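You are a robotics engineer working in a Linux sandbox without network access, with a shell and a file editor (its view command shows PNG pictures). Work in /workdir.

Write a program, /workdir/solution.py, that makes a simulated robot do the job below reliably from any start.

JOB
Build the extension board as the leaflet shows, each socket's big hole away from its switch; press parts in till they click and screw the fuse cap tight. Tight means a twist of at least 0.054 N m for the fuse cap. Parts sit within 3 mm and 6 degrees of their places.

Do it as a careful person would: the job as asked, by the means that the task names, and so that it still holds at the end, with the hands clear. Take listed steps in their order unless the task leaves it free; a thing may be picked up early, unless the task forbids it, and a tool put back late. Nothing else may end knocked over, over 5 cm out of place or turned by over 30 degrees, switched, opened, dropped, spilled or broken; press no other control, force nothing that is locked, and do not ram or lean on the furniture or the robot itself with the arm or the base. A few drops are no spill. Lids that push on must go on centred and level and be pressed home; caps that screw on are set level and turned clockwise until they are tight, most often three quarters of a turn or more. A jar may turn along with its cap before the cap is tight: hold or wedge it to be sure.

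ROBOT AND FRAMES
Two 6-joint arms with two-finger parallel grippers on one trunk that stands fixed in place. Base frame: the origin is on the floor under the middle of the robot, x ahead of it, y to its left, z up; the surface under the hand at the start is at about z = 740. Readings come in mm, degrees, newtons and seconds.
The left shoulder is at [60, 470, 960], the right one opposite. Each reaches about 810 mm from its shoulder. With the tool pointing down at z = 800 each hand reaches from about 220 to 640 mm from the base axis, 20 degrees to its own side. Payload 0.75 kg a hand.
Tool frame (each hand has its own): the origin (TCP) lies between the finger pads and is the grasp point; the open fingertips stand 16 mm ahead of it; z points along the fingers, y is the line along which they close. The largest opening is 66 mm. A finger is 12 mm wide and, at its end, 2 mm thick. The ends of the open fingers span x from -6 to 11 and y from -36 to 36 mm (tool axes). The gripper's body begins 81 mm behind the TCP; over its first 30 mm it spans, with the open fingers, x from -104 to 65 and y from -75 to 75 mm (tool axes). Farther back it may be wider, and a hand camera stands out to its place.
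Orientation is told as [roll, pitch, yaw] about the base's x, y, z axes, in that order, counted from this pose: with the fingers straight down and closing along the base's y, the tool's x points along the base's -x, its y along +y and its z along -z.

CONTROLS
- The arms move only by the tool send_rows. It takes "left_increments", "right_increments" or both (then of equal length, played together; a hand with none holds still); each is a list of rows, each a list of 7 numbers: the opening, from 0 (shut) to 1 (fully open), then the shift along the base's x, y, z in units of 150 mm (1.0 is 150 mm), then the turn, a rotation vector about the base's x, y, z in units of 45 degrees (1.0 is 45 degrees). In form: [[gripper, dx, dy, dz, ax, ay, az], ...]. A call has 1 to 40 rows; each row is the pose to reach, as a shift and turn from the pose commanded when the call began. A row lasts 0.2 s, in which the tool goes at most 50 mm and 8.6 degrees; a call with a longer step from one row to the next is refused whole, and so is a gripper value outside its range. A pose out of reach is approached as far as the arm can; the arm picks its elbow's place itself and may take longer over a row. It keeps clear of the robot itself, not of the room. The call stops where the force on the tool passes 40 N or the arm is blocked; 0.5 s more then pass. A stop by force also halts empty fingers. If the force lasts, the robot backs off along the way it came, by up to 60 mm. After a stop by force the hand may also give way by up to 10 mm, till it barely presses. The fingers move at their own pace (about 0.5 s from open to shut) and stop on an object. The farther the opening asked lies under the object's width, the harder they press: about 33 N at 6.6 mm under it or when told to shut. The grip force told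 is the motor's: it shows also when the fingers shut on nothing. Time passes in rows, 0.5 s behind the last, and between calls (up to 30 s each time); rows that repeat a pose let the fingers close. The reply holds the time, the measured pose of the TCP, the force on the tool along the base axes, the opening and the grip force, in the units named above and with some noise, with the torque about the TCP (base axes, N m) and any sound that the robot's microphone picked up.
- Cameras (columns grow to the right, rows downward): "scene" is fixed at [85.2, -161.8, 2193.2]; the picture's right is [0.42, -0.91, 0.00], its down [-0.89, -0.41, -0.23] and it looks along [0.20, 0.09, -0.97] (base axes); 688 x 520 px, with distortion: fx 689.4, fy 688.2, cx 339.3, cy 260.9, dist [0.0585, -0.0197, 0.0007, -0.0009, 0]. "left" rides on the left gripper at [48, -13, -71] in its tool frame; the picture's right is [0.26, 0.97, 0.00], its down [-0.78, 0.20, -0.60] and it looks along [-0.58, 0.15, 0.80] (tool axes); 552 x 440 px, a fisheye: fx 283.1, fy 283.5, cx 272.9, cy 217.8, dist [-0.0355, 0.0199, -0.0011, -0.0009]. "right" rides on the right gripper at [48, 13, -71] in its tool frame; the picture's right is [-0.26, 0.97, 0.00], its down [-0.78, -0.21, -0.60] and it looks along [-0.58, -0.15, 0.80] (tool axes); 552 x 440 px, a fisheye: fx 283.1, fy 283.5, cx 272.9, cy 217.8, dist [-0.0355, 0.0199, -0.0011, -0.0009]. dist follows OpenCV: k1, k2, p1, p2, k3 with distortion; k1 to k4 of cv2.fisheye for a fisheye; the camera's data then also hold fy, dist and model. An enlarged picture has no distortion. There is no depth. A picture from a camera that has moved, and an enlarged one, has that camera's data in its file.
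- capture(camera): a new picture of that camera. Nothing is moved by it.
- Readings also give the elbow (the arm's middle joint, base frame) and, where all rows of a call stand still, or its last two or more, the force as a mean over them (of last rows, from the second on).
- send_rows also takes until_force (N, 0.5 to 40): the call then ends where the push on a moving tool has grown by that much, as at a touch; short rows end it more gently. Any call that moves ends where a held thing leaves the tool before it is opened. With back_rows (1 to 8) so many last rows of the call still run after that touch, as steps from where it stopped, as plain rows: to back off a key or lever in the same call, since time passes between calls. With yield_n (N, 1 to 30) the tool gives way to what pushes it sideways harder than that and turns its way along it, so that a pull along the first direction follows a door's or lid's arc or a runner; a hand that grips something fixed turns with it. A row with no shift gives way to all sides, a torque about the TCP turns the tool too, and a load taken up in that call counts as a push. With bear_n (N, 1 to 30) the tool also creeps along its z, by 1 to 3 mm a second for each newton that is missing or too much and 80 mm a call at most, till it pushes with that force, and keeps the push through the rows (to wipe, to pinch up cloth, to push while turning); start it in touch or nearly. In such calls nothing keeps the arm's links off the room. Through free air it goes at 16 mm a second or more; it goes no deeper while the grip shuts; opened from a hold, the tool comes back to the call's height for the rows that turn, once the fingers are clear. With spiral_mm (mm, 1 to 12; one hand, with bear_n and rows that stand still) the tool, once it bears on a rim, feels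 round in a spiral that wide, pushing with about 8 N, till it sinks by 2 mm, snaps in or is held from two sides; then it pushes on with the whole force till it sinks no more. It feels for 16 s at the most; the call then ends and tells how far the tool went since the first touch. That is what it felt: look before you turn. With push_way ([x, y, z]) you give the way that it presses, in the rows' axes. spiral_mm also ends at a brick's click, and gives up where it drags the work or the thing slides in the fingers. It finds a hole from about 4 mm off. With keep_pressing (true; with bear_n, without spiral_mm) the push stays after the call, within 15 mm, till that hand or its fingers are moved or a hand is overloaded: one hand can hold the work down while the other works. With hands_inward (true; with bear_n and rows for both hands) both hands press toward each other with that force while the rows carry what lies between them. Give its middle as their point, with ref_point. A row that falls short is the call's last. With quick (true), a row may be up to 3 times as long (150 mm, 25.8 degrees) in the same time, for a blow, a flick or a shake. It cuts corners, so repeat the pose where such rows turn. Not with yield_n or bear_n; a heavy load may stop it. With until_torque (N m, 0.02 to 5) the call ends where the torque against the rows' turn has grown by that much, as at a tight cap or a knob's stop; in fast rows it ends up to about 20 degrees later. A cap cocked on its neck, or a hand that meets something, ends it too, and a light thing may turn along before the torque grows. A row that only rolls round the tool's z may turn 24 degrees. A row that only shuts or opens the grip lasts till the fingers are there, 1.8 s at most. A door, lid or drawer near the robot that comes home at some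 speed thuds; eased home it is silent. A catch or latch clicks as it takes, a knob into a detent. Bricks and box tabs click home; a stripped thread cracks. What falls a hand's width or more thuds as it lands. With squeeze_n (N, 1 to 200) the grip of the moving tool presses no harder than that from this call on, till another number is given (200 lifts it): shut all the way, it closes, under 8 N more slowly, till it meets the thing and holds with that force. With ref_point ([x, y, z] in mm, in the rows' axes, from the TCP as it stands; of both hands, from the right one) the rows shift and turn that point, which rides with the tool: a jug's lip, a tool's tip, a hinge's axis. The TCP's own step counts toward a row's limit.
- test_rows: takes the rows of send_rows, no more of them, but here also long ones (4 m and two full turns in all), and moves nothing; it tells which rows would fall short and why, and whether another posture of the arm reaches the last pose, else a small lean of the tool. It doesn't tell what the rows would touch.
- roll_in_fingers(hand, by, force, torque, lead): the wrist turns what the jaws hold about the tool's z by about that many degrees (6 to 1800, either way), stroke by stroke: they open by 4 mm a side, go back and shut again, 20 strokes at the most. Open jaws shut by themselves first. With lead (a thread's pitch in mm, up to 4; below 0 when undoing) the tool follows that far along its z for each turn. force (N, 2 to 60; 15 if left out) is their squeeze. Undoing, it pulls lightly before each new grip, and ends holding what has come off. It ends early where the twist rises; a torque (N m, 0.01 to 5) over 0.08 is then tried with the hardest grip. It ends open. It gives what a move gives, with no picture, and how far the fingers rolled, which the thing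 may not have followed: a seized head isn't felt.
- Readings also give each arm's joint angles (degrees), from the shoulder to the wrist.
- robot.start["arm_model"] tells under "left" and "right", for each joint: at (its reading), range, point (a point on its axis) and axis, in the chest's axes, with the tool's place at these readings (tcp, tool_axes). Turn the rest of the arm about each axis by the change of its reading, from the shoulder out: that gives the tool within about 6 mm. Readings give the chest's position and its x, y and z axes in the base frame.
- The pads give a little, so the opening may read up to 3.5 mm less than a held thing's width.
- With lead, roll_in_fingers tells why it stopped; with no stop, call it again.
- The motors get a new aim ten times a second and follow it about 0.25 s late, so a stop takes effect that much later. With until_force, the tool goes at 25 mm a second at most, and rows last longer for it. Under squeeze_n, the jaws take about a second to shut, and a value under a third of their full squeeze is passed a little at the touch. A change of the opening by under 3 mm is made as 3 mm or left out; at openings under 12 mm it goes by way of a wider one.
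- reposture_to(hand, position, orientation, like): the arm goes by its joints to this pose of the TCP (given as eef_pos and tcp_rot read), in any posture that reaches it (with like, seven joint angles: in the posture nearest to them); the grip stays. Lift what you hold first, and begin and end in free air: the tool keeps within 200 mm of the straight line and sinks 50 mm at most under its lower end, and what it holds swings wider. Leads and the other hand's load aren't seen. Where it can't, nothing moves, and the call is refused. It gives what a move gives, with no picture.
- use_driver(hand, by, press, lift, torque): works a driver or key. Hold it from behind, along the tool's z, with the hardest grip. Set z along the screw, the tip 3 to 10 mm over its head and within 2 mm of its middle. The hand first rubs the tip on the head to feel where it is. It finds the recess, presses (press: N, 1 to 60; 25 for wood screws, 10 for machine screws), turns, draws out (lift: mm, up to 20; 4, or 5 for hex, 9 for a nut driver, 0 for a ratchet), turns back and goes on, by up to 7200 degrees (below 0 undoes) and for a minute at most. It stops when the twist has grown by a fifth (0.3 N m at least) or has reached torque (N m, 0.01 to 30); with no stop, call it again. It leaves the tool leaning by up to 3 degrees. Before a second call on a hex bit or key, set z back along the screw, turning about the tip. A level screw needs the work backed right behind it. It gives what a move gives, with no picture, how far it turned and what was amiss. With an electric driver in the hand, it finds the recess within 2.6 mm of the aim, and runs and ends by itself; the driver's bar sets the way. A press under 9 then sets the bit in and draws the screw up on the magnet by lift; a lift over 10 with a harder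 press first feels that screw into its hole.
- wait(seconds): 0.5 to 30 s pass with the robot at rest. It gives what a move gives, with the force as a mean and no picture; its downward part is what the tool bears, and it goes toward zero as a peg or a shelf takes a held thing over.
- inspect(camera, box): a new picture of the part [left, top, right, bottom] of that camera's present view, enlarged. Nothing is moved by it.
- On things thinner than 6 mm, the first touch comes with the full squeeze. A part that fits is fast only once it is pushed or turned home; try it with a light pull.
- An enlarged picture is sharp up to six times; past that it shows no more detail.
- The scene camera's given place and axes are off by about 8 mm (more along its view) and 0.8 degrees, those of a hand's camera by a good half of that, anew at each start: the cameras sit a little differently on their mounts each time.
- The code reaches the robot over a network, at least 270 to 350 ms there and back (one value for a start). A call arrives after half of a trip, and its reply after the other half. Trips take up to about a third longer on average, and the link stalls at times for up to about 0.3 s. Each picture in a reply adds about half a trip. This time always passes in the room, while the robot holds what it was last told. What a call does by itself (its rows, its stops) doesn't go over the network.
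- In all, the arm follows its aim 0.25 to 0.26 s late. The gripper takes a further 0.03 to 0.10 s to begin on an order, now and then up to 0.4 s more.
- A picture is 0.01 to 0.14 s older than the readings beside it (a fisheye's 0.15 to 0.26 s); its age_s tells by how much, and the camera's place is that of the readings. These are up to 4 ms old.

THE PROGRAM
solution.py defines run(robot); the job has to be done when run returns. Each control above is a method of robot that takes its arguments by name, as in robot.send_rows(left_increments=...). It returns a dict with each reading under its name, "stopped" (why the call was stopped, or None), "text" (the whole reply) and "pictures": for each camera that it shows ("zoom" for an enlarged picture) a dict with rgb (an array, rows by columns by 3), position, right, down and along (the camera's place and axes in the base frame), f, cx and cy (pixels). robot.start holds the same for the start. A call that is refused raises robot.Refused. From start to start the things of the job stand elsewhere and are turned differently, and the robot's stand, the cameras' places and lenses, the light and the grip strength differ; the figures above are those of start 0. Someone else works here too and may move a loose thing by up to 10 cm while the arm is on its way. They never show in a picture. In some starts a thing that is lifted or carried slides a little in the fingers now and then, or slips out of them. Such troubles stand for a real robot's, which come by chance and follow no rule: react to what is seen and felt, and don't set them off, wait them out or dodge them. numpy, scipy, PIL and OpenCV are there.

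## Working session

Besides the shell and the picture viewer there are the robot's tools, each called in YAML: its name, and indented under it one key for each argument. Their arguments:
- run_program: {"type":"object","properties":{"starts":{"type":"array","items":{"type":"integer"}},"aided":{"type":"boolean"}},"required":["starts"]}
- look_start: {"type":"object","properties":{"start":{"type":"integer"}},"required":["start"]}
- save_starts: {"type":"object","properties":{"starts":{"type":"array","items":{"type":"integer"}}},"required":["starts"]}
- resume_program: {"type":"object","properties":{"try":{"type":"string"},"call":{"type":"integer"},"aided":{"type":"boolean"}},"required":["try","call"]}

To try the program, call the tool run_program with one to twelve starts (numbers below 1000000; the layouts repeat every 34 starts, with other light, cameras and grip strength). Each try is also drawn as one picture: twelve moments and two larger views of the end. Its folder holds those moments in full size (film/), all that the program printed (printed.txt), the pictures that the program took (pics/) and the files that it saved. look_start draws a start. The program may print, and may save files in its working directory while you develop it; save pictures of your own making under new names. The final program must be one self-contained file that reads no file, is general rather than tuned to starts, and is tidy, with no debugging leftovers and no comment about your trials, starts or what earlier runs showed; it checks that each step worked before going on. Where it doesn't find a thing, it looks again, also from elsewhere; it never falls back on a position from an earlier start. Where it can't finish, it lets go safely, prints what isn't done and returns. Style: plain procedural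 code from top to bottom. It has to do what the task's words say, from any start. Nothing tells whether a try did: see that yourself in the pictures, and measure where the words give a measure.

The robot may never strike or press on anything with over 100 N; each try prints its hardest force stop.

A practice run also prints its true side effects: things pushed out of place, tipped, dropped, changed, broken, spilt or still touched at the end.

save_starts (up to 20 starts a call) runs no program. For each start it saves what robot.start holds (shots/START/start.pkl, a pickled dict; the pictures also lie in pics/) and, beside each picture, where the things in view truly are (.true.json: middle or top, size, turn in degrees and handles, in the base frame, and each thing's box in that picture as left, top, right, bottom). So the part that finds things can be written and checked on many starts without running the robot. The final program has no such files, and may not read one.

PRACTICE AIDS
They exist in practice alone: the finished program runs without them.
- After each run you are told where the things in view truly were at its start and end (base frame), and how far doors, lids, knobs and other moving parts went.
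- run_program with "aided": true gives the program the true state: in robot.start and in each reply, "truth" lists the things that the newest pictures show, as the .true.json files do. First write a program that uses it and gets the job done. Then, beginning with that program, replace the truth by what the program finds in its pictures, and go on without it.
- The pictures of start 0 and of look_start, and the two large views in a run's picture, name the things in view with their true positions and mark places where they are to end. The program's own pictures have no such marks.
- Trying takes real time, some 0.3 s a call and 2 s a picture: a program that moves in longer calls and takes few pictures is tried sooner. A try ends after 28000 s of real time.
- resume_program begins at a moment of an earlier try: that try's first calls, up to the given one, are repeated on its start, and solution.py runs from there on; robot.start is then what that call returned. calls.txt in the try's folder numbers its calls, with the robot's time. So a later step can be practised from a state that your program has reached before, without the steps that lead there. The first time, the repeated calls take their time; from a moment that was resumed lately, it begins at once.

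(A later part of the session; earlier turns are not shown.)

```bash
cd /workdir && cat src/30_arms.py src/40_looking.py src/45_finding.py
```

```text
# ---------------------------------------------------------------- the arms
# Joint angles are those that the motors read. An arm's calibration turns them into true poses.
# The joints are soft, so a motor's aim has to lead the joint by its friction, sag and load.

SHOULDERS = {"left": np.array([60.0, 470.0, 960.0]), "right": np.array([60.0, -470.0, 960.0])}
UPPER_ARM = np.array([59.55, 0.0, 300.0])
FOREARM, WRIST = 300.0, 199.8
DOWN = np.diag([-1.0, 1.0, -1.0])
LOWEST = np.array([-165.0, -95.0, 22.0, -130.0, 16.0, -166.0])
HIGHEST = np.array([165.0, 66.0, 165.0, 130.0, 119.0, 166.0])
STIFFNESS = np.array([43.0, 265.0, 227.0, 10.0, 37.0, 10.0])
FULL_OPENING = 66.0


def forward(hand, q):
    R = rz(q[..., 0]) @ ry(q[..., 1])
    p = SHOULDERS[hand] + R @ UPPER_ARM
    R = R @ ry(q[..., 2])
    p = p + R[..., 2] * FOREARM
    R = R @ rz(q[..., 3]) @ ry(q[..., 4]) @ rz(q[..., 5])
    return pose(R, p + R[..., 2] * WRIST)


def backward(hand, T):
    """The joint angles for a pose, with the elbow up; the arm is stretched if it is too far."""
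    wrist = T[..., :3, 3] - T[..., :3, 2] * WRIST - SHOULDERS[hand]
    upper, crank = np.hypot(UPPER_ARM[0], UPPER_ARM[2]), np.arctan2(UPPER_ARM[0], UPPER_ARM[2])
    cosine = np.clip(((wrist ** 2).sum(-1) - upper ** 2 - FOREARM ** 2) / (2 * upper * FOREARM), -1, 1)
    bend = np.arccos(cosine)
    lean = (np.arctan2(np.hypot(wrist[..., 0], wrist[..., 1]), wrist[..., 2]) - crank
            - np.arctan2(FOREARM * np.sin(bend), upper + FOREARM * cosine))
    q = [heading(wrist), lean / DEG, (bend + crank) / DEG]
    M = ry(-q[1] - q[2]) @ rz(-q[0]) @ T[..., :3, :3]
    return np.stack(q + [heading(M[..., 2]), np.arccos(np.clip(M[..., 2, 2], -1, 1)) / DEG,
                         heading(M[..., 2, :2] * (-1, 1))], -1)


def leeway(q):
    """How far the joint angles lie within their ranges."""
    return np.minimum(q - LOWEST, HIGHEST - q).min(-1)


def true_pose(arm, q):
    return arm["foot"] @ forward(arm["hand"], q + arm["offsets"])


def tool_pose(arm):
    return true_pose(arm, arm["joints"])


def joints_for(arm, T):
    return backward(arm["hand"], inv(arm["foot"]) @ T) - arm["offsets"]


def lag(q, way):
    """By how much the aims lead the joints while these move this way (-1 to 1 for each)."""
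    load = 0.84 * np.sin((q[1] + 11) * DEG) + 0.62 * np.sin((q[1] + q[2]) * DEG)
    load += 0.07 * (ry(q[1] + q[2]) @ rz(q[3]) @ ry(q[4]))[0, 2]
    friction = np.array([0.15, 0.15 + 0.6 * abs(load), 0.36, 0.17, 0.21, 0.1])
    return np.array([0, -0.03 - load, -0.42, 0, 0, 0]) + friction * way


def strain(arm, q, point, force):
    """By how much the aims lead the joints while this point of the tool pushes with a force."""
    local = apply(inv(true_pose(arm, q)), point)
    motion = (apply(true_pose(arm, q + np.eye(6) * 0.01), local[None])[:, 0] - point) / (10 * DEG)
    return motion @ force / STIFFNESS / DEG


def given_pose(picture):
    axes = np.array([picture["right"], picture["down"], picture["along"]]).T
    return pose(Rotation.from_matrix(axes).as_matrix(), picture["position"])


def read_pose(reply, hand):
    roll, pitch, yaw = reply[hand + "_tcp_rot"]
    return pose(rz(yaw) @ ry(pitch) @ rx(roll) @ DOWN, reply[hand + "_eef_pos"])


def take_readings(world, reply):
    for hand, arm in world["arms"].items():
        arm["joints"] = backward(hand, read_pose(reply, hand))
        arm["opening"] = reply[hand + "_opening"]
        arm["force"] = np.array(reply[hand + "_wrist_force"])
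    return reply


def new_arm(start, hand):
    lens = start["pictures"][hand]
    return {"hand": hand, "offsets": np.zeros(6), "foot": np.eye(4), "lens error": np.eye(4), "lens": lens,
            "camera": inv(read_pose(start, hand)) @ given_pose(lens),
            "aim": None, "target": None, "way": np.zeros(6), "bias": np.zeros(6), "grip": FULL_OPENING, "held": None}


def reposture(world, arm, q):
    """Goes to joint angles through free air. Afterwards the commanded pose is known again."""
    T = forward(arm["hand"], q)
    sign = -1 if arm["hand"] == "left" else 1
    reply = world["robot"].reposture_to(
        hand=arm["hand"], position=T[:3, 3].tolist(),
        orientation=Rotation.from_matrix(T[:3, :3] @ DOWN).as_euler("xyz", degrees=True).tolist(),
        like=[float(angle) for angle in (sign * q[0], q[1], 0, q[2], sign * q[3], q[4], sign * q[5])])
    arm["aim"] = arm["target"] = q
    return take_readings(world, reply)


def play(world, arm, aims, **options):
    """Sends the motors through these aims, one to a row or more where the step is long."""
    hand = arm["hand"]
    path = [arm["aim"]]
    for q in aims:
        count = 1
        while True:
            steps = np.linspace(path[-1], q, count + 1)
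            poses = forward(hand, steps)
            twists = [twist_to(A, B) for A, B in zip(poses, poses[1:])]
            longest = max(max(norm(twist[:3]) / 46, norm(twist[3:]) / 8.2) for twist in twists)
            if longest <= 1:
                break
            count = max(count + 1, int(count * longest))
        path += list(steps[1:])
    text = ""
    for first in range(0, len(path) - 1, 40):
        poses = forward(hand, np.array(path[first:first + 41]))
        rows = [[arm["grip"] / FULL_OPENING, *(twist_to(poses[0], T) / np.repeat((150, 45), 3)).tolist()]
                for T in poses[1:]]
        reply = take_readings(world, world["robot"].send_rows(**{hand + "_increments": rows}, **options))
        arm["aim"] = path[first + len(rows)]
        text += reply["text"]
        if reply["stopped"] or "out of reach" in reply["text"]:
            arm["lost"] = True
            break
    return {**reply, "text": text}


# ---------------------------------------------------------------- pictures

def make_picture(rgb, f, centre, T):
    return {"rgb": rgb, "f": f, "centre": np.asarray(centre, float), "pose": T,
            "smooth": cv2.GaussianBlur(rgb.astype(np.float32), (0, 0), 1.0)}


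def enlarge(world, camera, lens, points, largest):
    """Enlarged pictures that hold these points (camera frame), each of so many pixels' width at most."""
    points = points[points[:, 2] > NEAR]
    if not len(points):
        return []
    slopes = points[:, :2] / points[:, 2:]
    radius = np.linalg.norm(slopes, axis=1, keepdims=True) + 1e-9
    if camera == "scene":
        slopes = slopes * (1 + lens["dist"][0] * np.minimum(radius, 1) ** 2)
    else:
        slopes = slopes * np.arctan(radius) / radius
    pixels = slopes * lens["f"] + (lens["cx"], lens["cy"])
    size = np.array(lens["rgb"].shape[1::-1])
    low, high = np.maximum(pixels.min(0), 0), np.minimum(pixels.max(0), size)
    if (high - low < 12).any():
        return []
    xs, ys = (np.linspace(a, b - 12, int((b - a) / largest) + 2).astype(int).tolist() for a, b in zip(low, high))
    zooms = [world["robot"].inspect(camera=camera, box=[x0, y0, x1 + 12, y1 + 12])["pictures"]["zoom"]
             for x0, x1 in zip(xs, xs[1:]) for y0, y1 in zip(ys, ys[1:])]
    return [make_picture(zoom["rgb"], zoom["f"], (zoom["cx"] - 0.5, zoom["cy"] - 0.5), given_pose(zoom))
            for zoom in zooms]


def lens_matrix(picture):
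    (cx, cy), f = picture["centre"], picture["f"]
    return np.array([[f, 0, cx], [0, f, cy], [0, 0, 1]]) @ picture["pose"][:3, :3].T


def joined(pictures, view, size):
    """Pictures that were taken from one place, as another view from there of this width and height."""
    total, weight = np.zeros((*size[::-1], 3), np.float32), np.zeros(size[::-1], np.float32)
    for picture in pictures:
        H = lens_matrix(view) @ np.linalg.inv(lens_matrix(picture))
        inner = np.pad(np.ones(np.array(picture["rgb"].shape[:2]) - 4, np.uint8), 2)
        share = cv2.warpPerspective(cv2.distanceTransform(inner, cv2.DIST_L1, 3) ** 2, H, size.tolist())
        total += cv2.warpPerspective(picture["rgb"], H, size.tolist()) * share[..., None]
        weight += share
    view = make_picture((total / (weight[..., None] + 1e-6)).astype(np.uint8), view["f"], view["centre"], view["pose"])
    return {**view, "covered": weight > 0.5}


def panorama(pictures):
    axes = Rotation.from_matrix([picture["pose"][:3, :3] for picture in pictures]).mean().as_matrix()
    rays = np.vstack([np.linalg.solve(lens_matrix(picture) @ axes, np.c_[
        picture["centre"] + [(1, 0), (-1, 0), (0, 1), (0, -1)] * picture["centre"], np.ones(4)].T).T
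                      for picture in pictures])
    slopes = np.clip(rays[:, :2] / rays[:, 2:], -1.3, 1.3)
    f = min(pictures[0]["f"], 1000 / np.ptp(slopes, axis=0).max())
    view = {"f": f, "centre": -slopes.min(0) * f, "pose": pose(axes, pictures[-1]["pose"][:3, 3])}
    return joined(pictures, view, (np.ptp(slopes, axis=0) * f).astype(int))


def hand_picture(world, arm, points, largest=330):
    pictures = enlarge(world, arm["hand"], arm["lens"], apply(inv(tool_pose(arm) @ arm["camera"]), points), largest)
    if not pictures:
        return None
    picture = panorama(pictures) if len(pictures) > 1 else pictures[0]
    read = forward(arm["hand"], arm["joints"])
    creep = picture["pose"][:3, 3] - apply(read, arm["camera"][:3, 3])
    arm["joints"] = backward(arm["hand"], shifted(read, creep))
    picture["mounted"] = inv(forward(arm["hand"], arm["joints"])) @ picture["pose"]
    picture["pose"] = tool_pose(arm) @ arm["lens error"] @ picture["mounted"]
    return picture


def fingers(arm):
    """The fingers as a thing that hides others."""
    return solid(finger_faces(arm["opening"])), tool_pose(arm)


def surroundings(kind, T, margin):
    low, high = bounds(kind)
    return apply(T, box_corners(low - margin, high + margin))


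def box_corners(low, high):
    return np.array([(x, y, z) for x in (low[0], high[0]) for y in (low[1], high[1]) for z in (low[2], high[2])])


def top_view(pictures, low, high):
    """Joins pictures that were taken from one place into a view straight down, a pixel to a mm of table."""
    eye = pictures[0]["pose"][:3, 3]
    view = {"f": eye[2] - TABLE, "centre": (np.array(high) - eye[:2])[::-1],
            "pose": pose(np.array([[0, -1, 0], [-1, 0, 0], [0, 0, -1.0]]), eye)}
    return joined(pictures, view, np.subtract(high, low).astype(int)[::-1])


WORK_LOW, WORK_HIGH = (150, -580), (810, 800)


def scene_tiles(world):
    lens, tiles = world["robot"].start["pictures"]["scene"], []
    xs, ys = np.linspace(WORK_LOW[0], WORK_HIGH[0], 3), np.linspace(WORK_LOW[1], WORK_HIGH[1], 5)
    for x0, x1 in zip(xs, xs[1:]):
        for y0, y1 in zip(ys, ys[1:]):
            corners = box_corners((x0 - 10, y0 - 10, TABLE), (x1 + 10, y1 + 10, TABLE))
            tiles += enlarge(world, "scene", lens, apply(inv(given_pose(lens)), corners), 1000)
    return tiles


# ---------------------------------------------------------------- finding things on the table

COUNTS = {kind: 4 if kind in ("socket", "switch") else 1 for kind in MODELS if kind != "fuse"}
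LEAFLET_WIDTH = 430
STANDING = ("loose", "seated")
ROUND = ("holder", "lamp", "fuse", "cap")
# How each kind can rest: (tilt, turn about its own axis before the tilt), the usual way first.
RESTS = {kind: [(0, 0)] for kind in MODELS} | {kind: [(0, 0), (81.6, 90)] for kind in RAIL_PLACES} | {
    "switch": [(82.9, 0), (0, 0), (81.1, 90), (180, 0)],
    "charger": [(82.9, 0), (0, 0), (81.1, 90), (180, 0)],
    "socket": [(0, 0), (180, 0), (76, 0), (76, 180), (81.1, 90), (81.1, -90)],
    "surge guard": [(0, 0), (90, 0), (90, 90)],
    "holder": [(90, 0), (0, 0)], "lamp": [(90, 0), (0, 0), (180, 0)], "fuse": [(90, 0)], "cap": [(0, 0), (90, 0)]}


def bounds(kind):
    points = MODELS[kind]["points"]
    return points.min(0), points.max(0)


def middle(kind):
    return np.mean(bounds(kind), 0)


def resting(kind, rest):
    """The pose of a part that rests on z = 0, with its middle over the origin."""
    R = ry(rest[0]) @ rz(rest[1])
    lowest = 0 if kind == "frame" else (MODELS[kind]["points"] @ R[2]).min()
    return pose(R, (*-(R @ middle(kind))[:2], -lowest))


def centre_of(thing):
    return apply(thing["pose"], middle(thing["kind"]))


def tint(rgb):
    """How colours differ from the bare table's, in brightness and in hue."""
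    return (np.sqrt(rgb / COLOURS["table"]) - 1).astype(np.float32) @ OPPONENT


def table_spot(view, pixel):
    eye = view["pose"][:3, 3]
    return eye[:2] - (pixel - view["centre"])[..., ::-1] * (eye[2] - TABLE) / view["f"]


def add_contrast(view):
    """Takes the light and the table's own colour out of a top view."""
    small = cv2.resize(view["smooth"], None, fx=1 / 6, fy=1 / 6, interpolation=cv2.INTER_AREA) + 1
    covered = cv2.resize(view["covered"] * 1.0, small.shape[1::-1], interpolation=cv2.INTER_AREA) > 0.99
    table = np.median(small[covered], 0)
    for tolerance in (0.3, 0.15, 0.1, 0.07):
        bare = (covered & (np.linalg.norm(tint(small / table * COLOURS["table"]), axis=2) < tolerance))[..., None]
        table = ((cv2.GaussianBlur(small * bare, (0, 0), 8) + 1e-3 * table)
                 / (cv2.GaussianBlur(np.float32(bare), (0, 0), 8)[..., None] + 1e-3))
    top = cv2.convexHull(cv2.findNonZero(cv2.erode(np.uint8(bare), np.ones((5, 5)), borderValue=0)))
    view["on table"] = cv2.fillConvexPoly(np.zeros(view["covered"].shape, np.uint8), top * 6 + 3, 1)
    view["on table"] = cv2.dilate(view["on table"], np.ones((13, 13)))
    view["bare"] = cv2.resize(np.uint8(bare), view["rgb"].shape[1::-1], interpolation=cv2.INTER_NEAREST)
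    table = cv2.resize(table, view["rgb"].shape[1::-1])
    view["contrast"] = tint(view["smooth"] / table * COLOURS["table"]) * view["covered"][..., None]
    return view


def template(view, kind, T, border):
    """A part's expected contrast, the pixels that count (it and a border), and their window."""
    pixels = project(view, apply(T, MODELS[kind]["points"]))[0]
    window = (*(pixels.min(0) - border - 1).astype(int), *(pixels.max(0) + border + 2).astype(int))
    _, faces, colours, _, _ = draw(view, [(MODELS[kind], T)], window)
    mask = cv2.dilate(np.float32(faces > 0), cv2.getStructuringElement(cv2.MORPH_ELLIPSE, (2 * border + 1,) * 2))
    return cv2.GaussianBlur(tint(colours)[faces], (0, 0), 0.8), mask, window


def crop(image, window):
    x0, y0, x1, y1 = window
    return cv2.warpAffine(image, np.float32([[1, 0, -x0], [0, 1, -y0]]), (int(x1 - x0), int(y1 - y0)),
                          flags=cv2.INTER_NEAREST)


def likeness(view, kind, T):
    """1 where the view shows just this part in this pose, 0 where it shows bare table."""
    expected, mask, window = template(view, kind, T, 3)
    seen = crop(view["contrast"], window) * mask[..., None]
    return 2 * np.sum(seen * expected) / (np.sum(seen ** 2) + np.sum(expected ** 2))


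def candidates(view, kind, rest):
    """Poses at which templates of a part match the view, the best first."""
    size = np.ptp(bounds(kind), axis=0)
    scale = 4 if size[1] > 100 else 3 if size[0] > 100 else 2
    contrast = cv2.resize(view["contrast"], None, fx=1 / scale, fy=1 / scale, interpolation=cv2.INTER_AREA)
    coarse = {"f": view["f"] / scale, "centre": (view["centre"] + 0.5) / scale - 0.5, "pose": view["pose"]}
    energy = (contrast ** 2).sum(2)
    allowed = cv2.resize(view["on table"], energy.shape[::-1], interpolation=cv2.INTER_NEAREST)
    cell = int(coarse["f"] * min(8 / size[2], 0.5))
    yaws = [0] if kind in ROUND and rest[0] % 180 == 0 else np.arange(0, 360, 6 if size[0] > 100 else 15)
    if kind in (*RAIL_PLACES, "surge guard") and rest[0] == 0:
        yaws = yaws[yaws < 180]
    found = []
    for v in range(0, energy.shape[0], cell):
        for u in range(0, energy.shape[1], cell):
            shape = np.array(energy[v:v + cell, u:u + cell].shape)
            if (energy * allowed)[max(v - 8, 0):v + cell + 8, max(u - 8, 0):u + cell + 8].max() < 0.05:
                continue
            anchor = (u, v) + shape[::-1] // 2
            spot = table_spot(coarse, anchor)
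            scores = []
            for yaw in yaws:
                expected, mask, window = template(coarse, kind, at(*spot, TABLE, yaw) @ resting(kind, rest), 2)
                window = np.r_[window[:2] + (np.array((u, v)) - anchor), window[2:] + ((u, v) + shape[::-1] - 1 - anchor)]
                cross = cv2.matchTemplate(crop(contrast, window), expected, cv2.TM_CCORR)
                power = cv2.matchTemplate(crop(energy, window), mask, cv2.TM_CCORR)
                scores.append(2 * cross / (power + np.sum(expected ** 2)))
            best = np.max(scores, 0) * allowed[v:v + cell, u:u + cell]
            for row, column in np.argwhere((best > 0.35) & (best == cv2.dilate(best, np.ones((9, 9))))):
                spot = table_spot(coarse, np.array([u + column, v + row]))
                yaw = yaws[np.argmax([score[row, column] for score in scores])]
                found.append((best[row, column], at(*spot, TABLE, yaw) @ resting(kind, rest)))
    return [T for _, T in sorted(found, key=lambda match: -match[0])]


def lookalikes(kind, T):
    """This pose and those that look much like it."""
    if kind == "socket":
        return list(T @ pose(rz([0, 90, 180, 270])))
    if kind == "block":
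        return list(T @ pose(rz([0, 180])))
    if kind == "charger" and abs(T[2, 2]) < 0.7:
        body = pose(p=apply(T, (0, 0, 8)))
        return [T, body @ pose(rz(180)) @ inv(body) @ T]
    return [T]


def polished(view, kind, rough):
    """Rough matches fitted to the edges in the view, each with its merit."""
    fits = [refine(view, MODELS[kind], T, T, spread((5, 5, 2), (1, 1, 8)), reaches=(6, 3, 2))
            for T in lookalikes(kind, rough)]
    return [(likeness(view, kind, fit["pose"]) + fit["score"] / 2, fit["pose"]) for fit in fits if fit]


def settled(kind, T, eye):
    """The nearest pose in which a part rests on the table, along the line of sight."""
    rest = min((resting(kind, rest) for rest in RESTS[kind]), key=lambda rest: rest_error(kind, rest, T))
    centre, height = apply(T, middle(kind)), TABLE + apply(rest, middle(kind))[2]
    centre = eye + (centre - eye) * (height - eye[2]) / (centre[2] - eye[2])
    if kind in ROUND:
        yaw = heading(T[:3, 2]) if abs(rest[2, 2]) < 0.5 else 0
    else:
        yaw = heading((T[:3, :3] @ rest[:3, :3].T)[:, 0])
    return at(*centre[:2], TABLE, yaw) @ rest


def rest_error(kind, rest, T):
    return abs(rest[2, 2] - T[2, 2]) if kind in ROUND else norm(rest[2, :3] - T[2, :3])


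def cover_up(view, outline):
    """Blanks what is explained already, so that no other part is found in it."""
    hull = cv2.convexHull(np.rint(outline).astype(np.int32))
    cv2.fillConvexPoly(view["contrast"], hull, (0, 0, 0))
    cv2.polylines(view["contrast"], [hull], True, (0, 0, 0), 3)


def silhouette(view, thing):
    return project(view, apply(thing["pose"], MODELS[thing["kind"]]["points"]))[0]


def find_leaflet(view):
    """The middle of the leaflet's foot, with x pointing behind it: the nearest long edge with light behind."""
    light = cv2.blur(view["contrast"][..., 0], (5, 1))
    edge = np.float32(np.roll(light, 2, 0) - np.roll(light, -2, 0) > 0.06)
    lines = []
    for yaw in np.arange(-20, 20, 0.5):
        x, y = np.mgrid[540:820, -500:800]
        spots = apply(at(0, 0, TABLE, yaw), np.stack([x, y, 0 * x], -1))
        cover = cv2.blur(cv2.remap(edge, project(view, spots)[0].astype(np.float32), None, cv2.INTER_NEAREST),
                         (LEAFLET_WIDTH, 1), borderType=cv2.BORDER_CONSTANT)
        lines += [(cover[k].max(), at(0, 0, TABLE, yaw) @ at(x[k, 0], y[0, cover[k].argmax()], 0))
                  for k in np.argsort(-cover.max(1))[:12]]
    best = max(cover for cover, _ in lines)
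    foot = min((foot for cover, foot in lines if cover > 0.92 * best), key=lambda foot: foot[0, 3])
    outline = project(view, apply(foot, level(rectangle(400, LEAFLET_WIDTH, 205), 0)))[0]
    cv2.fillConvexPoly(view["on table"], np.rint(outline).astype(np.int32), 0)
    return foot if best > 0.5 else None


def find_things(view, wanted, rests=1):
    """Finds up to so many of each kind: the large kinds first, then the small ones by their likeness."""
    found = []
    large = [kind for kind in ("shell", "cover", "frame", "block", *RAIL_PLACES, "socket") if kind in wanted]
    small = [kind for kind in wanted if kind not in (*large, "charger")]
    for kinds in [[kind] for kind in large] + [small] + [["charger"]] * ("charger" in wanted):
        matches = []
        for kind in kinds:
            for rest in RESTS[kind][:rests]:
                tried = []
                for T in candidates(view, kind, rest):
                    if len(tried) < wanted[kind] + 2 + 6 * (kind == "charger") and all(
                            norm(T[:3, 3] - other) > 20 for other in tried):
                        tried.append(T[:3, 3])
                        matches += [(*match, kind) for match in polished(view, kind, T)]
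        for merit, T, kind in sorted(matches, key=lambda match: -match[0]):
            if (merit > 0.9 and sum(thing["kind"] == kind for thing in found) < wanted[kind]
                    and likeness(view, kind, T) > 0.5):
                found.append({"kind": kind, "pose": settled(kind, T, view["pose"][:3, 3]), "state": "loose",
                              "merit": merit})
                cover_up(view, silhouette(view, found[-1]))
    return found
```

```bash
cd /workdir && cat src/50_clearance.py src/55_moving.py src/60_calibrating.py src/65_planning.py
```

```text
# ---------------------------------------------------------------- keeping clear of things
# The room is a map of heights with cells of 1 mm. What clears it stays clear when raised.

MAP_LOW, MAP_SIZE = np.array([100, -720]), np.array([820, 1600])
MARGINS = (2, 5, 10)
OVERHEAD = {"f": 1e6, "centre": np.zeros(2),
            "pose": pose(np.array([[0, 1, 0], [1, 0, 0], [0, 0, -1.0]]), (*MAP_LOW, TABLE + 1e6))}


def frame_points(x0, x1, y0, y1, z, spacing):
    """Points along the sides of a level rectangle."""
    corners = level(rectangle(x1 - x0, y1 - y0, (x0 + x1) / 2, (y0 + y1) / 2), z)
    return np.vstack([np.linspace(a, b, int(norm(b - a) / spacing) + 1, endpoint=False)
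                      for a, b in zip(corners, np.roll(corners, 1, 0))])


def finger_points(heights, spacing):
    """Points on both fingers when they are shut."""
    half = np.vstack([frame_points(*(np.interp(-z, -FINGER[:, 0], FINGER[:, k]) for k in (1, 2, 3, 4)), z, spacing)
                      for z in heights]) + (0, 0.01, 0)
    return np.vstack([half, half * (1, -1, 1)])


FINGERTIP = np.array([2.8, 0, 16])
TIP_POINTS = finger_points((16, 12, 8, 3, -3, -9, -14), 7)
ROOT_POINTS = finger_points((-24, -35, -50, -65), 20)
BODY_POINTS = np.vstack([frame_points(*section, 18) for section in (
    (-35, 30, -75, 75, -81), (-35, 30, -75, 75, -115), (30, 66, -34, 34, -70), (30, 66, -34, 34, -97),
    (-104, -70, -23, 23, -88), (-117, -70, -23, 23, -108), (-110, -60, -23, 23, -135),
    (-40, 40, -40, 40, -160), (-40, 40, -45, 45, -210))])


def opened(points, opening):
    return points + np.sign(points[:, 1:2]) * (0, opening / 2, 0)


def room_heights(world):
    """The table, the robot's stand, the wall and the leaflet."""
    x, y = np.ogrid[:MAP_SIZE[0], :MAP_SIZE[1]]
    x, y = x + MAP_LOW[0], y + MAP_LOW[1]
    heights = np.full(MAP_SIZE, TABLE, np.float32)
    stand = np.mean([apply(arm["foot"], SHOULDERS[hand]) for hand, arm in world["arms"].items()], 0)
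    heights[(x < stand[0] + 118) & (np.abs(y - stand[1]) < 620)] = 834
    heights[np.hypot(x - stand[0], np.abs(y - stand[1]) - 470) < 115] = 940
    foot = world["leaflet"]
    behind, along = ((x - foot[0, 3]) * foot[0, k] + (y - foot[1, 3]) * foot[1, k] for k in (0, 1))
    sheet = (behind > -6) & (np.abs(along) < LEAFLET_WIDTH / 2 + 15)
    heights[sheet] = TABLE + np.minimum((behind[sheet] + 10) / np.tan(27 * DEG), 280)
    heights[:, y[0] > world["wall"]] = 2000
    return heights


def relief(world, without=()):
    """The heights of the room and its things, grown sideways by each of the margins."""
    things = [(MODELS[thing["kind"]], thing["pose"]) for thing in world["things"]
              if thing["state"] != "held" and not any(thing is other for other in without)]
    nearness = draw(OVERHEAD, things, (0, 0, *MAP_SIZE[::-1]))[0].astype(float)
    heights = np.maximum(world["room"], TABLE + 1e6 - 1 / np.maximum(nearness, 1e-9)).astype(np.float32)
    maps = []
    for step in np.diff((0, *MARGINS)):
        heights = cv2.dilate(heights, cv2.getStructuringElement(cv2.MORPH_ELLIPSE, (2 * int(step) + 1,) * 2))
        maps.append(heights)
    return maps


def clearances(maps, poses, points):
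    """For each map and each pose, how high the lowest of these points stays above the map."""
    gaps = np.zeros((len(maps), len(poses)), np.float32)
    points = points.T.astype(np.float32)
    for first in range(0, len(poses), 2000):
        T = poses[first:first + 2000].astype(np.float32)
        x, y, z = (T[:, k, :3] @ points + T[:, k, 3:] for k in range(3))
        cells = (np.clip((x + np.float32(0.5 - MAP_LOW[0])).astype(np.int32), 0, MAP_SIZE[0] - 1) * MAP_SIZE[1]
                 + np.clip((y + np.float32(0.5 - MAP_LOW[1])).astype(np.int32), 0, MAP_SIZE[1] - 1))
        for k, heights in enumerate(maps):
            gaps[k, first:first + 2000] = (z - heights.take(cells)).min(1)
    return gaps


def near_stand(arm, q, points):
    """True where the robot, by its own reckoning, would not let these points come so near to its stand."""
    X = apply(forward(arm["hand"], q), points)
    return ((X[..., 0] < 183) & (X[..., 2] < 840)).any(-1)


def hand_points(arm):
    """Points on the whole hand and on what it holds."""
    points = [opened(TIP_POINTS, arm["opening"]), opened(ROOT_POINTS, arm["opening"]), BODY_POINTS]
    if arm["held"]:
        low, high = bounds(arm["held"]["kind"])
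        points += [apply(arm["in hand"], frame_points(low[0], high[0], low[1], high[1], z, 12))
                   for z in (low[2], high[2])]
    return np.vstack(points)


# ---------------------------------------------------------------- moving

PARKED = {hand: backward(hand, pose(rz(-side * 97) @ DOWN, (30, side * 235, 1010)))
          for hand, side in zip(HANDS, (1, -1))}
MOST_BIAS = np.array([0.5, 0.45, 0.6, 1.0, 1.0, 1.0])


def follow(world, arm, path, extra=0.0, pressing=False, **options):
    """Takes the joints through a path, leading each by its friction; extra is added to the aims."""
    if arm.pop("lost", False):
        reposture(world, arm, arm["joints"] + lag(arm["joints"], 0))
        arm["target"], arm["way"] = arm["joints"], np.zeros(6)
    aims = []
    for q in path:
        arm["way"] = np.clip(arm["way"] + (q - arm["target"]) / 0.1, -1, 1)
        arm["target"] = q
        aims.append(q + lag(q, arm["way"]) + arm["bias"])
    reply = play(world, arm, np.array(aims) + extra, **options)
    if arm["held"] and arm["grip"] == 0 and arm["opening"] < arm["held width"] / 2:
        thing, arm["held"] = arm["held"], None
        thing["state"] = "lost"
        raise Setback(f"the {thing['kind']} has slipped out of the fingers")
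    if reply["stopped"] and not pressing:
        raise Setback(f"the {arm['hand']} arm was stopped: {reply['stopped']}")
    return reply


def resample(arm, corners, step, ease=0):
    """Joint angles along a path with corners, about so many mm apart, the first and last steps shorter."""
    lengths = [0]
    for a, b in zip(corners, corners[1:]):
        tips = apply(true_pose(arm, np.linspace(a, b, 9)), np.zeros((1, 3)))[:, 0]
        turned = max(norm(twist_to(true_pose(arm, a), true_pose(arm, b))[3:]), 0.7 * np.abs(b - a).max())
        lengths.append(lengths[-1] + max(np.linalg.norm(np.diff(tips, axis=0), axis=1).sum(), 6 * turned, 0.01))
    count = int(np.ceil(lengths[-1] / step)) + ease
    speeds = np.minimum(np.minimum(np.arange(count) + 1, count - np.arange(count)), ease + 1)
    stations = np.cumsum(speeds) / speeds.sum() * lengths[-1]
    return np.stack([np.interp(stations, lengths, column) for column in np.array(corners).T], 1)


def drawn_in(arm, q, up, inward):
    T = shifted(true_pose(arm, q), UP * up - rz(q[0])[:, 0] * inward)
    wanted = joints_for(arm, T)
    wanted[3:] = q[3:] + np.clip(wrap(wanted[3:] - q[3:]), -20, 20)
    return np.clip(wanted, LOWEST + 2, HIGHEST - 2)


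def travel(world, arm, goal):
    """Goes to joint angles by the lowest way round that keeps well clear of everything."""
    maps, points, start = relief(world, [arm["held"]]), hand_points(arm), arm["target"]
    routes = []
    for up, inward in ((0, 0), (30, 0), (70, 20), (120, 50), (90, 120), (170, 140), (150, 230)):
        corners = [start, drawn_in(arm, start, up, inward), drawn_in(arm, goal, up, inward), goal]
        if inward > 40:
            corners[1:-1] = [drawn_in(arm, start, 40, 10), *corners[1:-1], drawn_in(arm, goal, 40, 10)]
        gaps = clearances(maps, true_pose(arm, resample(arm, corners, 8)), points)
        routes.append((np.sum(gaps[2] < 20) + 20 * np.sum(gaps[1] < 8), len(routes), corners))
        if routes[-1][0] == 0:
            break
    arm["bias"] = np.zeros(6)
    return follow(world, arm, resample(arm, min(routes)[2], 40, ease=2))


def straight(arm, T, step):
    """Joint angles along the straight line to a pose, with short steps at both ends."""
    start = true_pose(arm, arm["target"])
    twist = twist_to(start, T)
    count = int(np.ceil(max(norm(twist[:3]), 6 * norm(twist[3:])) / step)) + 2
    shares = (1 - np.cos(np.arange(1, count + 1) / count * np.pi)) / 2
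    return joints_for(arm, np.array([nudged(start, twist * share) for share in shares]))


def glide(world, arm, T, step=10.0, **options):
    return follow(world, arm, straight(arm, T, step), **options)


def miss(arm, T, points):
    """How far these points of the tool lie to the side of where they would be at T."""
    return np.linalg.norm((apply(tool_pose(arm), points) - apply(T, points))[:, :2], axis=1).max()


def arrive(world, arm, T, points, tolerance):
    """Comes down onto a pose, each joint moving as it will in the descent, and learns what is amiss."""
    q = joints_for(arm, T)
    rise = joints_for(arm, raised(T, 8)) - q
    rise = np.where(rise < 0, -1, 1) * np.maximum(np.abs(rise), 0.4)
    for _ in range(5):
        follow(world, arm, q + rise * np.array([1, 1, 1, 0.75, 0.5, 0.3, 0.15, 0.05, 0])[:, None])
        if miss(arm, T, points) < tolerance and abs(tool_pose(arm)[2, 3] - T[2, 3]) < 2 * tolerance:
            return True
        arm["bias"] = np.clip(arm["bias"] + 0.8 * (q - arm["joints"]), -MOST_BIAS, MOST_BIAS)
        tolerance *= 1.15
    return False


def sink(world, arm, T, point):
    """Goes straight down till a point of the tool is as low as at T or is held up, and learns what is amiss."""
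    for share in (0.75, 1, 1):
        aimed = true_pose(arm, arm["target"])
        left, allowed = (apply(P, point)[2] - apply(T, point)[2] for P in (tool_pose(arm), raised(aimed, 2.5)))
        step = min(left * share, allowed)
        if step < 0.6:
            break
        follow(world, arm, np.linspace(arm["target"], joints_for(arm, raised(aimed, -step)), int(step / 2) + 2)[1:])
    q = joints_for(arm, T)
    arm["bias"], arm["target"] = arm["bias"] + arm["target"] - q, q


def set_grip(world, arm, opening, **options):
    arm["grip"] = float(np.clip(opening, 0, FULL_OPENING))
    return follow(world, arm, [arm["target"]] * 3, **options)


def make_way(world, arm):
    """Parks the other arm."""
    for other in world["arms"].values():
        if other is not arm and norm(other["target"] - PARKED[other["hand"]]) > 10:
            travel(world, other, PARKED[other["hand"]])


ATTITUDES = np.array([rz(way) @ ry(tilt) @ rz(roll - way) @ DOWN for tilt in (0, 15, 30, 45, 60)
                      for way in range(0, 360 if tilt else 1, 20) for roll in range(0, 360, 20)])


def viewpoints(arm, maps, target, distance):
    """Joint angles from which the hand's camera sees a point past the fingers, and each view's slant."""
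    eye = arm["camera"][:3, 3]
    sight = (np.array([0, 0, 90]) - eye) / norm((0, 0, 90) - eye)
    poses = pose(ATTITUDES, target - ATTITUDES @ (eye + sight * distance))
    q = joints_for(arm, poses)
    fine = np.flatnonzero(leeway(q) > 4)
    fine = fine[clearances(maps[2:], poses[fine], hand_points(arm))[0] > 25]
    return q[fine], np.arccos(-(ATTITUDES[fine] @ sight)[:, 2]) / DEG


# ---------------------------------------------------------------- calibrating the arms on the shell
# An arm's errors: six joint offsets, the shift and tilt of its foot, the shift and turn of its camera.

ERROR_SIZES = np.array([2.5, 1.5, 1.5, 4, 4, 4, 20, 20, 6, 0.4, 0.4, 4, 4, 4, 0.5, 0.5, 0.5])


def with_errors(arm, errors):
    shoulder, eye = pose(p=SHOULDERS[arm["hand"]]), pose(p=arm["camera"][:3, 3])
    return {"offsets": errors[:6], "foot": nudged(shoulder, np.r_[errors[6:11], 0]) @ inv(shoulder),
            "lens error": nudged(eye, errors[11:]) @ inv(eye)}


def seen_at(arm, errors, view):
    """Where a view puts the shell if the arm has these errors."""
    trial = {**arm, **with_errors(arm, errors)}
    return true_pose(trial, view["joints"]) @ trial["lens error"] @ view["shell"]


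def sensitivity(arm, errors, view):
    T = seen_at(arm, errors, view)
    return np.array([twist_to(T, seen_at(arm, errors + step, view)) for step in np.eye(17) * 0.01]).T / 0.01


def fit_errors(arm, errors, views, shell):
    """The errors that best explain the views, their covariance and each view's misfit."""
    for _ in range(4):
        information, pull, misfits = np.diag(ERROR_SIZES ** -2), -errors / ERROR_SIZES ** 2, []
        for view in views:
            J, residual = sensitivity(arm, errors, view), twist_to(seen_at(arm, errors, view), shell)
            weight = np.linalg.inv(2 * view["covariance"] + spread(0.4, 0.08))
            misfits.append(residual @ weight @ residual)
            weight /= 1 + misfits[-1] / 20 * (len(views) > 4)
            information += J.T @ weight @ J
            pull += J.T @ weight @ residual
        errors = errors + np.linalg.solve(information, pull)
    return errors, np.linalg.inv(information), np.array(misfits)


def calibrate(world, arm):
    """Looks at the shell in many postures; True if the views agree."""
    shell, maps = world["board"]["pose"], relief(world)
    make_way(world, arm)
    choices = []
    for x, distance in ((-50, 200), (50, 200), (0, 280), (0, 400)):
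        q, slant = viewpoints(arm, maps, apply(shell, (x, 0, 20)), distance)
        choices += list(q[(slant < 55) & (np.abs(q[:, 5]) < 130) & (np.abs(q[:, 3]) < 90)])
    choices = np.array(choices)
    errors, covariance, views, misfits = np.zeros(17), np.diag(ERROR_SIZES ** 2), [], []
    novelty = -np.abs(choices - np.median(choices, 0)).sum(1)
    for attempt in range(18):
        travel(world, arm, choices[novelty.argmax()])
        apart = np.linalg.norm((choices - choices[novelty.argmax()]) * (3, 3, 2, 1, 1.5, 0.6), axis=1)
        novelty = np.minimum(novelty, apart) if attempt else apart
        picture = hand_picture(world, arm, surroundings("shell", shell, 12 if len(views) > 3 else 40), 1000)
        view = {"joints": arm["joints"], "shell": picture["mounted"] @ inv(picture["pose"]) @ shell}
        J = sensitivity(arm, errors, view)
        fit = locate(picture, MODELS["shell"], shell, J @ covariance @ J.T + spread(2, 0.5), [fingers(arm)])
        if fit and fit["score"] > 0.55:
            fit = refine(picture, MODELS["shell"], fit["pose"], fit["pose"], spread(20, 5), [fingers(arm)], (3, 2))
            view.update(shell=picture["mounted"] @ inv(picture["pose"]) @ fit["pose"], covariance=fit["covariance"])
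            views.append(view)
            errors, covariance, misfits = fit_errors(arm, errors, views, shell)
            arm.update(with_errors(arm, errors))
            trace("view", arm["hand"], arm["joints"].round(), round(fit["score"], 2), misfits.round(), picture=picture, fits=[fit])
        if np.sum(np.less(misfits, 30)) >= 11:
            trace("errors", errors, np.sqrt(np.diag(covariance)))
            return True
    return False


# ---------------------------------------------------------------- choosing grasps
# A part that no hand can take straight to its place is put down on the way, once or twice.

HOVER = 50.0
# Ways to hold each kind: the turn of the closing line from the part's y, the width, the point between
# the pads, how low and how far to the side of it a fingertip may go, the most tilt, and a cost.
GRIPS = {
    **{name: [(0, 7.7, (x, 0, z), 6, 99, 45, abs(x) / 25 + (z > 11) * 2) for x in (0, -26, 26, -52, 52) for z in (11, 16)]
       for name in RAIL_PLACES},
    "surge guard": [(0, 40, (0, 0, 11), 3.5, 9, 110, 0), (90, 24, (0, 0, 11), 3.5, 17, 110, 0)],
    "frame": [(0, 59.5, (-4, -26.25, 8.5), 3.5, 99, 35, 0), (0, 20.5, (-4, -6.75, 8.5), 3.5, 99, 15, 1)]
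    + [(90, 15, (x, 16, 8.5), 3.5, 99, 35, 3) for x in (-30, 22)],
    "charger": [(0, 45, (0, 0, 24), 4.5, 8, 180, 0), (90, 22, (0, 0, 24), 4.5, 19, 180, 0.5)],
    "socket": [(0, 45, (0, 0, 24), 4.5, 19, 180, 0), (90, 44, (0, 0, 24), 4.5, 19, 180, 0)],
    "switch": [(0, 30, (0, 0, 24), 4.5, 8, 180, 0), (90, 22, (0, 0, 24), 4.5, 12, 180, 0)],
    "holder": [(0, 19.6, (0, 0, 24), 4.5, 7, 120, 0)],
    "lamp": [(0, 14, (0, 0, 24.5), 5, 4.7, 120, 0)],
    "cover": [(0, 56.8, (-4, -27.6, 8), 3, 99, 25, 0), (0, 15.1, (-4, -6.75, 8), 3, 99, 20, 1)]
    + [(0, 56.8, (-4, -27.6, 7), 5, 99, 35, 0.2)] + [(90, 6.6, (x, 14, 7), 5, 99, 35, 3) for x in (-30, 22)],
    "fuse": [(0, 6, (0, 0, 26), 7, 1.8, 110, 0)],
    "cap": [(0, 22.3, (0, 0, 14), 7, 9, 110, 0)],
}

# Round parts go in from a nearly upright grip, in which the camera sees their feet.
MOST_SLANT = {"holder": 16, "lamp": 16, "fuse": 16, "cap": 1}


def grasps_of(kind):
    """Poses of the tool in the part's frame, with each one's width and cost."""
    poses, widths, costs = [], [], []
    for line, width, point, low, side, most, cost in GRIPS[kind]:
        for tilt in np.arange(-most, most + 1, 5):
            for flip in (0, 180):
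                R = ry(tilt) @ rz(flip) @ DOWN
                T = pose(R, -R @ (0 if kind == "cap" else 2.0, 0, 9))
                tips = apply(T, TIP_POINTS[TIP_POINTS[:, 2] > 7])
                way = -np.sign(tilt) * (20 < abs(tilt) < 160)
                T = shifted(T, (-way * max((way * tips[:, 0]).max() - side, 0), 0,
                                max(-low - tips[:, 2].min(), 0) * (abs(tilt) < 115)))
                poses.append(pose(rz(line), point) @ T)
                widths.append(width)
                costs.append(cost)
    return {"poses": np.array(poses), "widths": np.array(widths), "costs": np.array(costs)}


GRASPS = {kind: grasps_of(kind) for kind in GRIPS}


def equivalents(kind, T):
    """The poses of a part that can't be told from this one."""
    if kind in ROUND and abs(T[2, 2]) > 0.7:
        return T @ pose(rz(np.arange(0, 360, 15)))
    if kind in ROUND:
        return pose(rz(heading(T[:3, 2])) @ ry(np.arccos(T[2, 2]) / DEG), T[:3, 3])[None]
    return T @ pose(rz([0] if kind in ("socket", "frame", "cover") else [0, 180]))


def tool_costs(arm, maps, tools, openings, inserting=False):
    """The cost of coming down to each of these poses of the tool; infinite where the hand can't."""
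    costs = np.full(len(tools), np.inf)
    index = np.flatnonzero(tools[:, 2, 2] < -np.cos(58 * DEG))
    q = joints_for(arm, tools[index])
    index, q = index[leeway(q) > 2], q[leeway(q) > 2]
    above = joints_for(arm, raised(tools[index], HOVER))
    room = np.minimum(leeway(q), leeway(above))
    fine = (room > 2) & (np.abs(above - q).max(1) < 30)
    index, q, room = index[fine], q[fine], room[fine]
    tilt = np.arccos(np.minimum(-tools[index, 2, 2], 1)) / DEG
    costs[index] = (tilt / 35) ** 2 + np.maximum(1 - room / 12, 0) ** 2 * 3 + np.maximum(1 - q[:, 4] / 35, 0) * 4
    if inserting:
        eye = apply(tools[index], arm["camera"][None, :3, 3])[:, 0] - tools[index, :3, 3]
        costs[index] += np.maximum(0.65 - eye[:, 2] / np.linalg.norm(eye, axis=1), 0) * 12
    for opening in np.unique(openings):
        some = index[openings[index] == opening]
        points = np.vstack([opened(ROOT_POINTS, opening), BODY_POINTS])
        tips = clearances(maps[:2], tools[some], opened(TIP_POINTS, opening))
        body = clearances(maps[1:], tools[some], points)
        close = tools[some, 0, 3] < 360
        costs[some[close][near_stand(arm, q[openings[index] == opening][close], points)]] = np.inf
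        costs[some] += np.where((tips[0] < 1) | (body[0] < 4), np.inf,
                                1.5 * (tips[1] < 1) + 3 * np.clip(1 - body[1] / 15, 0, 1))
    return costs


def options(world, maps, kind, poses, spare, inserting=False):
    """For each of these poses, the cost of each grasp of each hand, and the equivalent pose that has it."""
    variants = [equivalents(kind, T) for T in poses]
    ends = np.cumsum([len(group) for group in variants])[:-1]
    tools = (np.vstack(variants)[:, None] @ GRASPS[kind]["poses"]).reshape(-1, 4, 4)
    openings = np.minimum(GRASPS[kind]["widths"] + 2 * spare, FULL_OPENING)
    costs = np.hstack([tool_costs(arm, maps, tools, np.resize(openings, len(tools)), inserting).reshape(-1, len(openings))
                       for arm in world["arms"].values()])
    groups = np.split(costs, ends)
    return (np.array([group.min(0) for group in groups]),
            [group[cost.argmin(0)] for group, cost in zip(variants, groups)])


def stopovers(world, maps, thing, count):
    """Free poses on the table at which a part could be put down."""
    kind, rng = thing["kind"], np.random.default_rng(world["moves"])
    rests = RESTS[kind][:2 if kind in ("switch", "charger", "holder", "lamp") else 1]
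    spots = rng.uniform((230, -350, TABLE), (620, 480, TABLE), (40000, 3))
    spots[::2] = rng.uniform((230, -130, TABLE), (480, 130, TABLE), (20000, 3))
    poses = pose(rz(rng.uniform(0, 360, len(spots))), spots)
    poses = poses @ np.array([resting(kind, rest) for rest in rests])[rng.integers(len(rests), size=len(spots))]
    low, high = bounds(kind)
    body = np.array(np.meshgrid(*(np.linspace(a, b, int((b - a) / 16) + 2) for a, b in zip(low, high)))).reshape(3, -1).T
    blocked = np.where((maps[2] > TABLE + 1) | ~world["table"], 1e4, 0).astype(np.float32)
    poses = poses[clearances([blocked], poses, apply(np.eye(4), [middle(kind)]))[0] > 0]
    return poses[clearances([blocked], poses, body)[0] > 0][:count]


def plan_move(world, thing, goal):
    """The next move of a part on its way to the goal; None if there is no way."""
    kind, maps = thing["kind"], relief(world, [thing])
    grasps = GRASPS[kind]
    extra = np.tile(grasps["costs"], 2)
    (start,), (starts,) = options(world, maps, kind, [thing["pose"]], 5)
    (end,), (ends,) = options(world, maps, kind, [goal], 2.5, inserting=True)
    slant = np.arccos(-np.tile(grasps["poses"][:, 2, 2], 2)) / DEG
    end = end + np.where(slant > MOST_SLANT.get(kind, 180), np.inf, 0)
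    total, target, final = start + end + extra, ends, True
    if total.min() > 7:
        poses = stopovers(world, maps, thing, 150 if kind in ROUND else 400)
        costs, variants = options(world, maps, kind, poses, 5) if len(poses) else (np.zeros((0, len(end))), [])
        rest_of_way = (costs + end + extra).min(1)
        if len(poses) and (costs + start + rest_of_way[:, None]).min() > 8:
            onward = (costs + extra + rest_of_way[:, None]).min(0) + 4
            rest_of_way = np.minimum(rest_of_way, (costs + onward).min(1))
        detours = costs + start + extra + rest_of_way[:, None] + 4
        if len(poses) and detours.min() < total.min():
            best = detours.min(1).argmin()
            total, target, final = detours[best], variants[best], False
    best = total.argmin()
    if not np.isfinite(total[best]):
        return None
    hand, number = divmod(best, len(grasps["poses"]))
    return {"arm": world["arms"][HANDS[hand]], "grasp": grasps["poses"][number], "width": grasps["widths"][number],
            "from": starts[best], "to": target[best], "final": final, "cost": total[best]}
```

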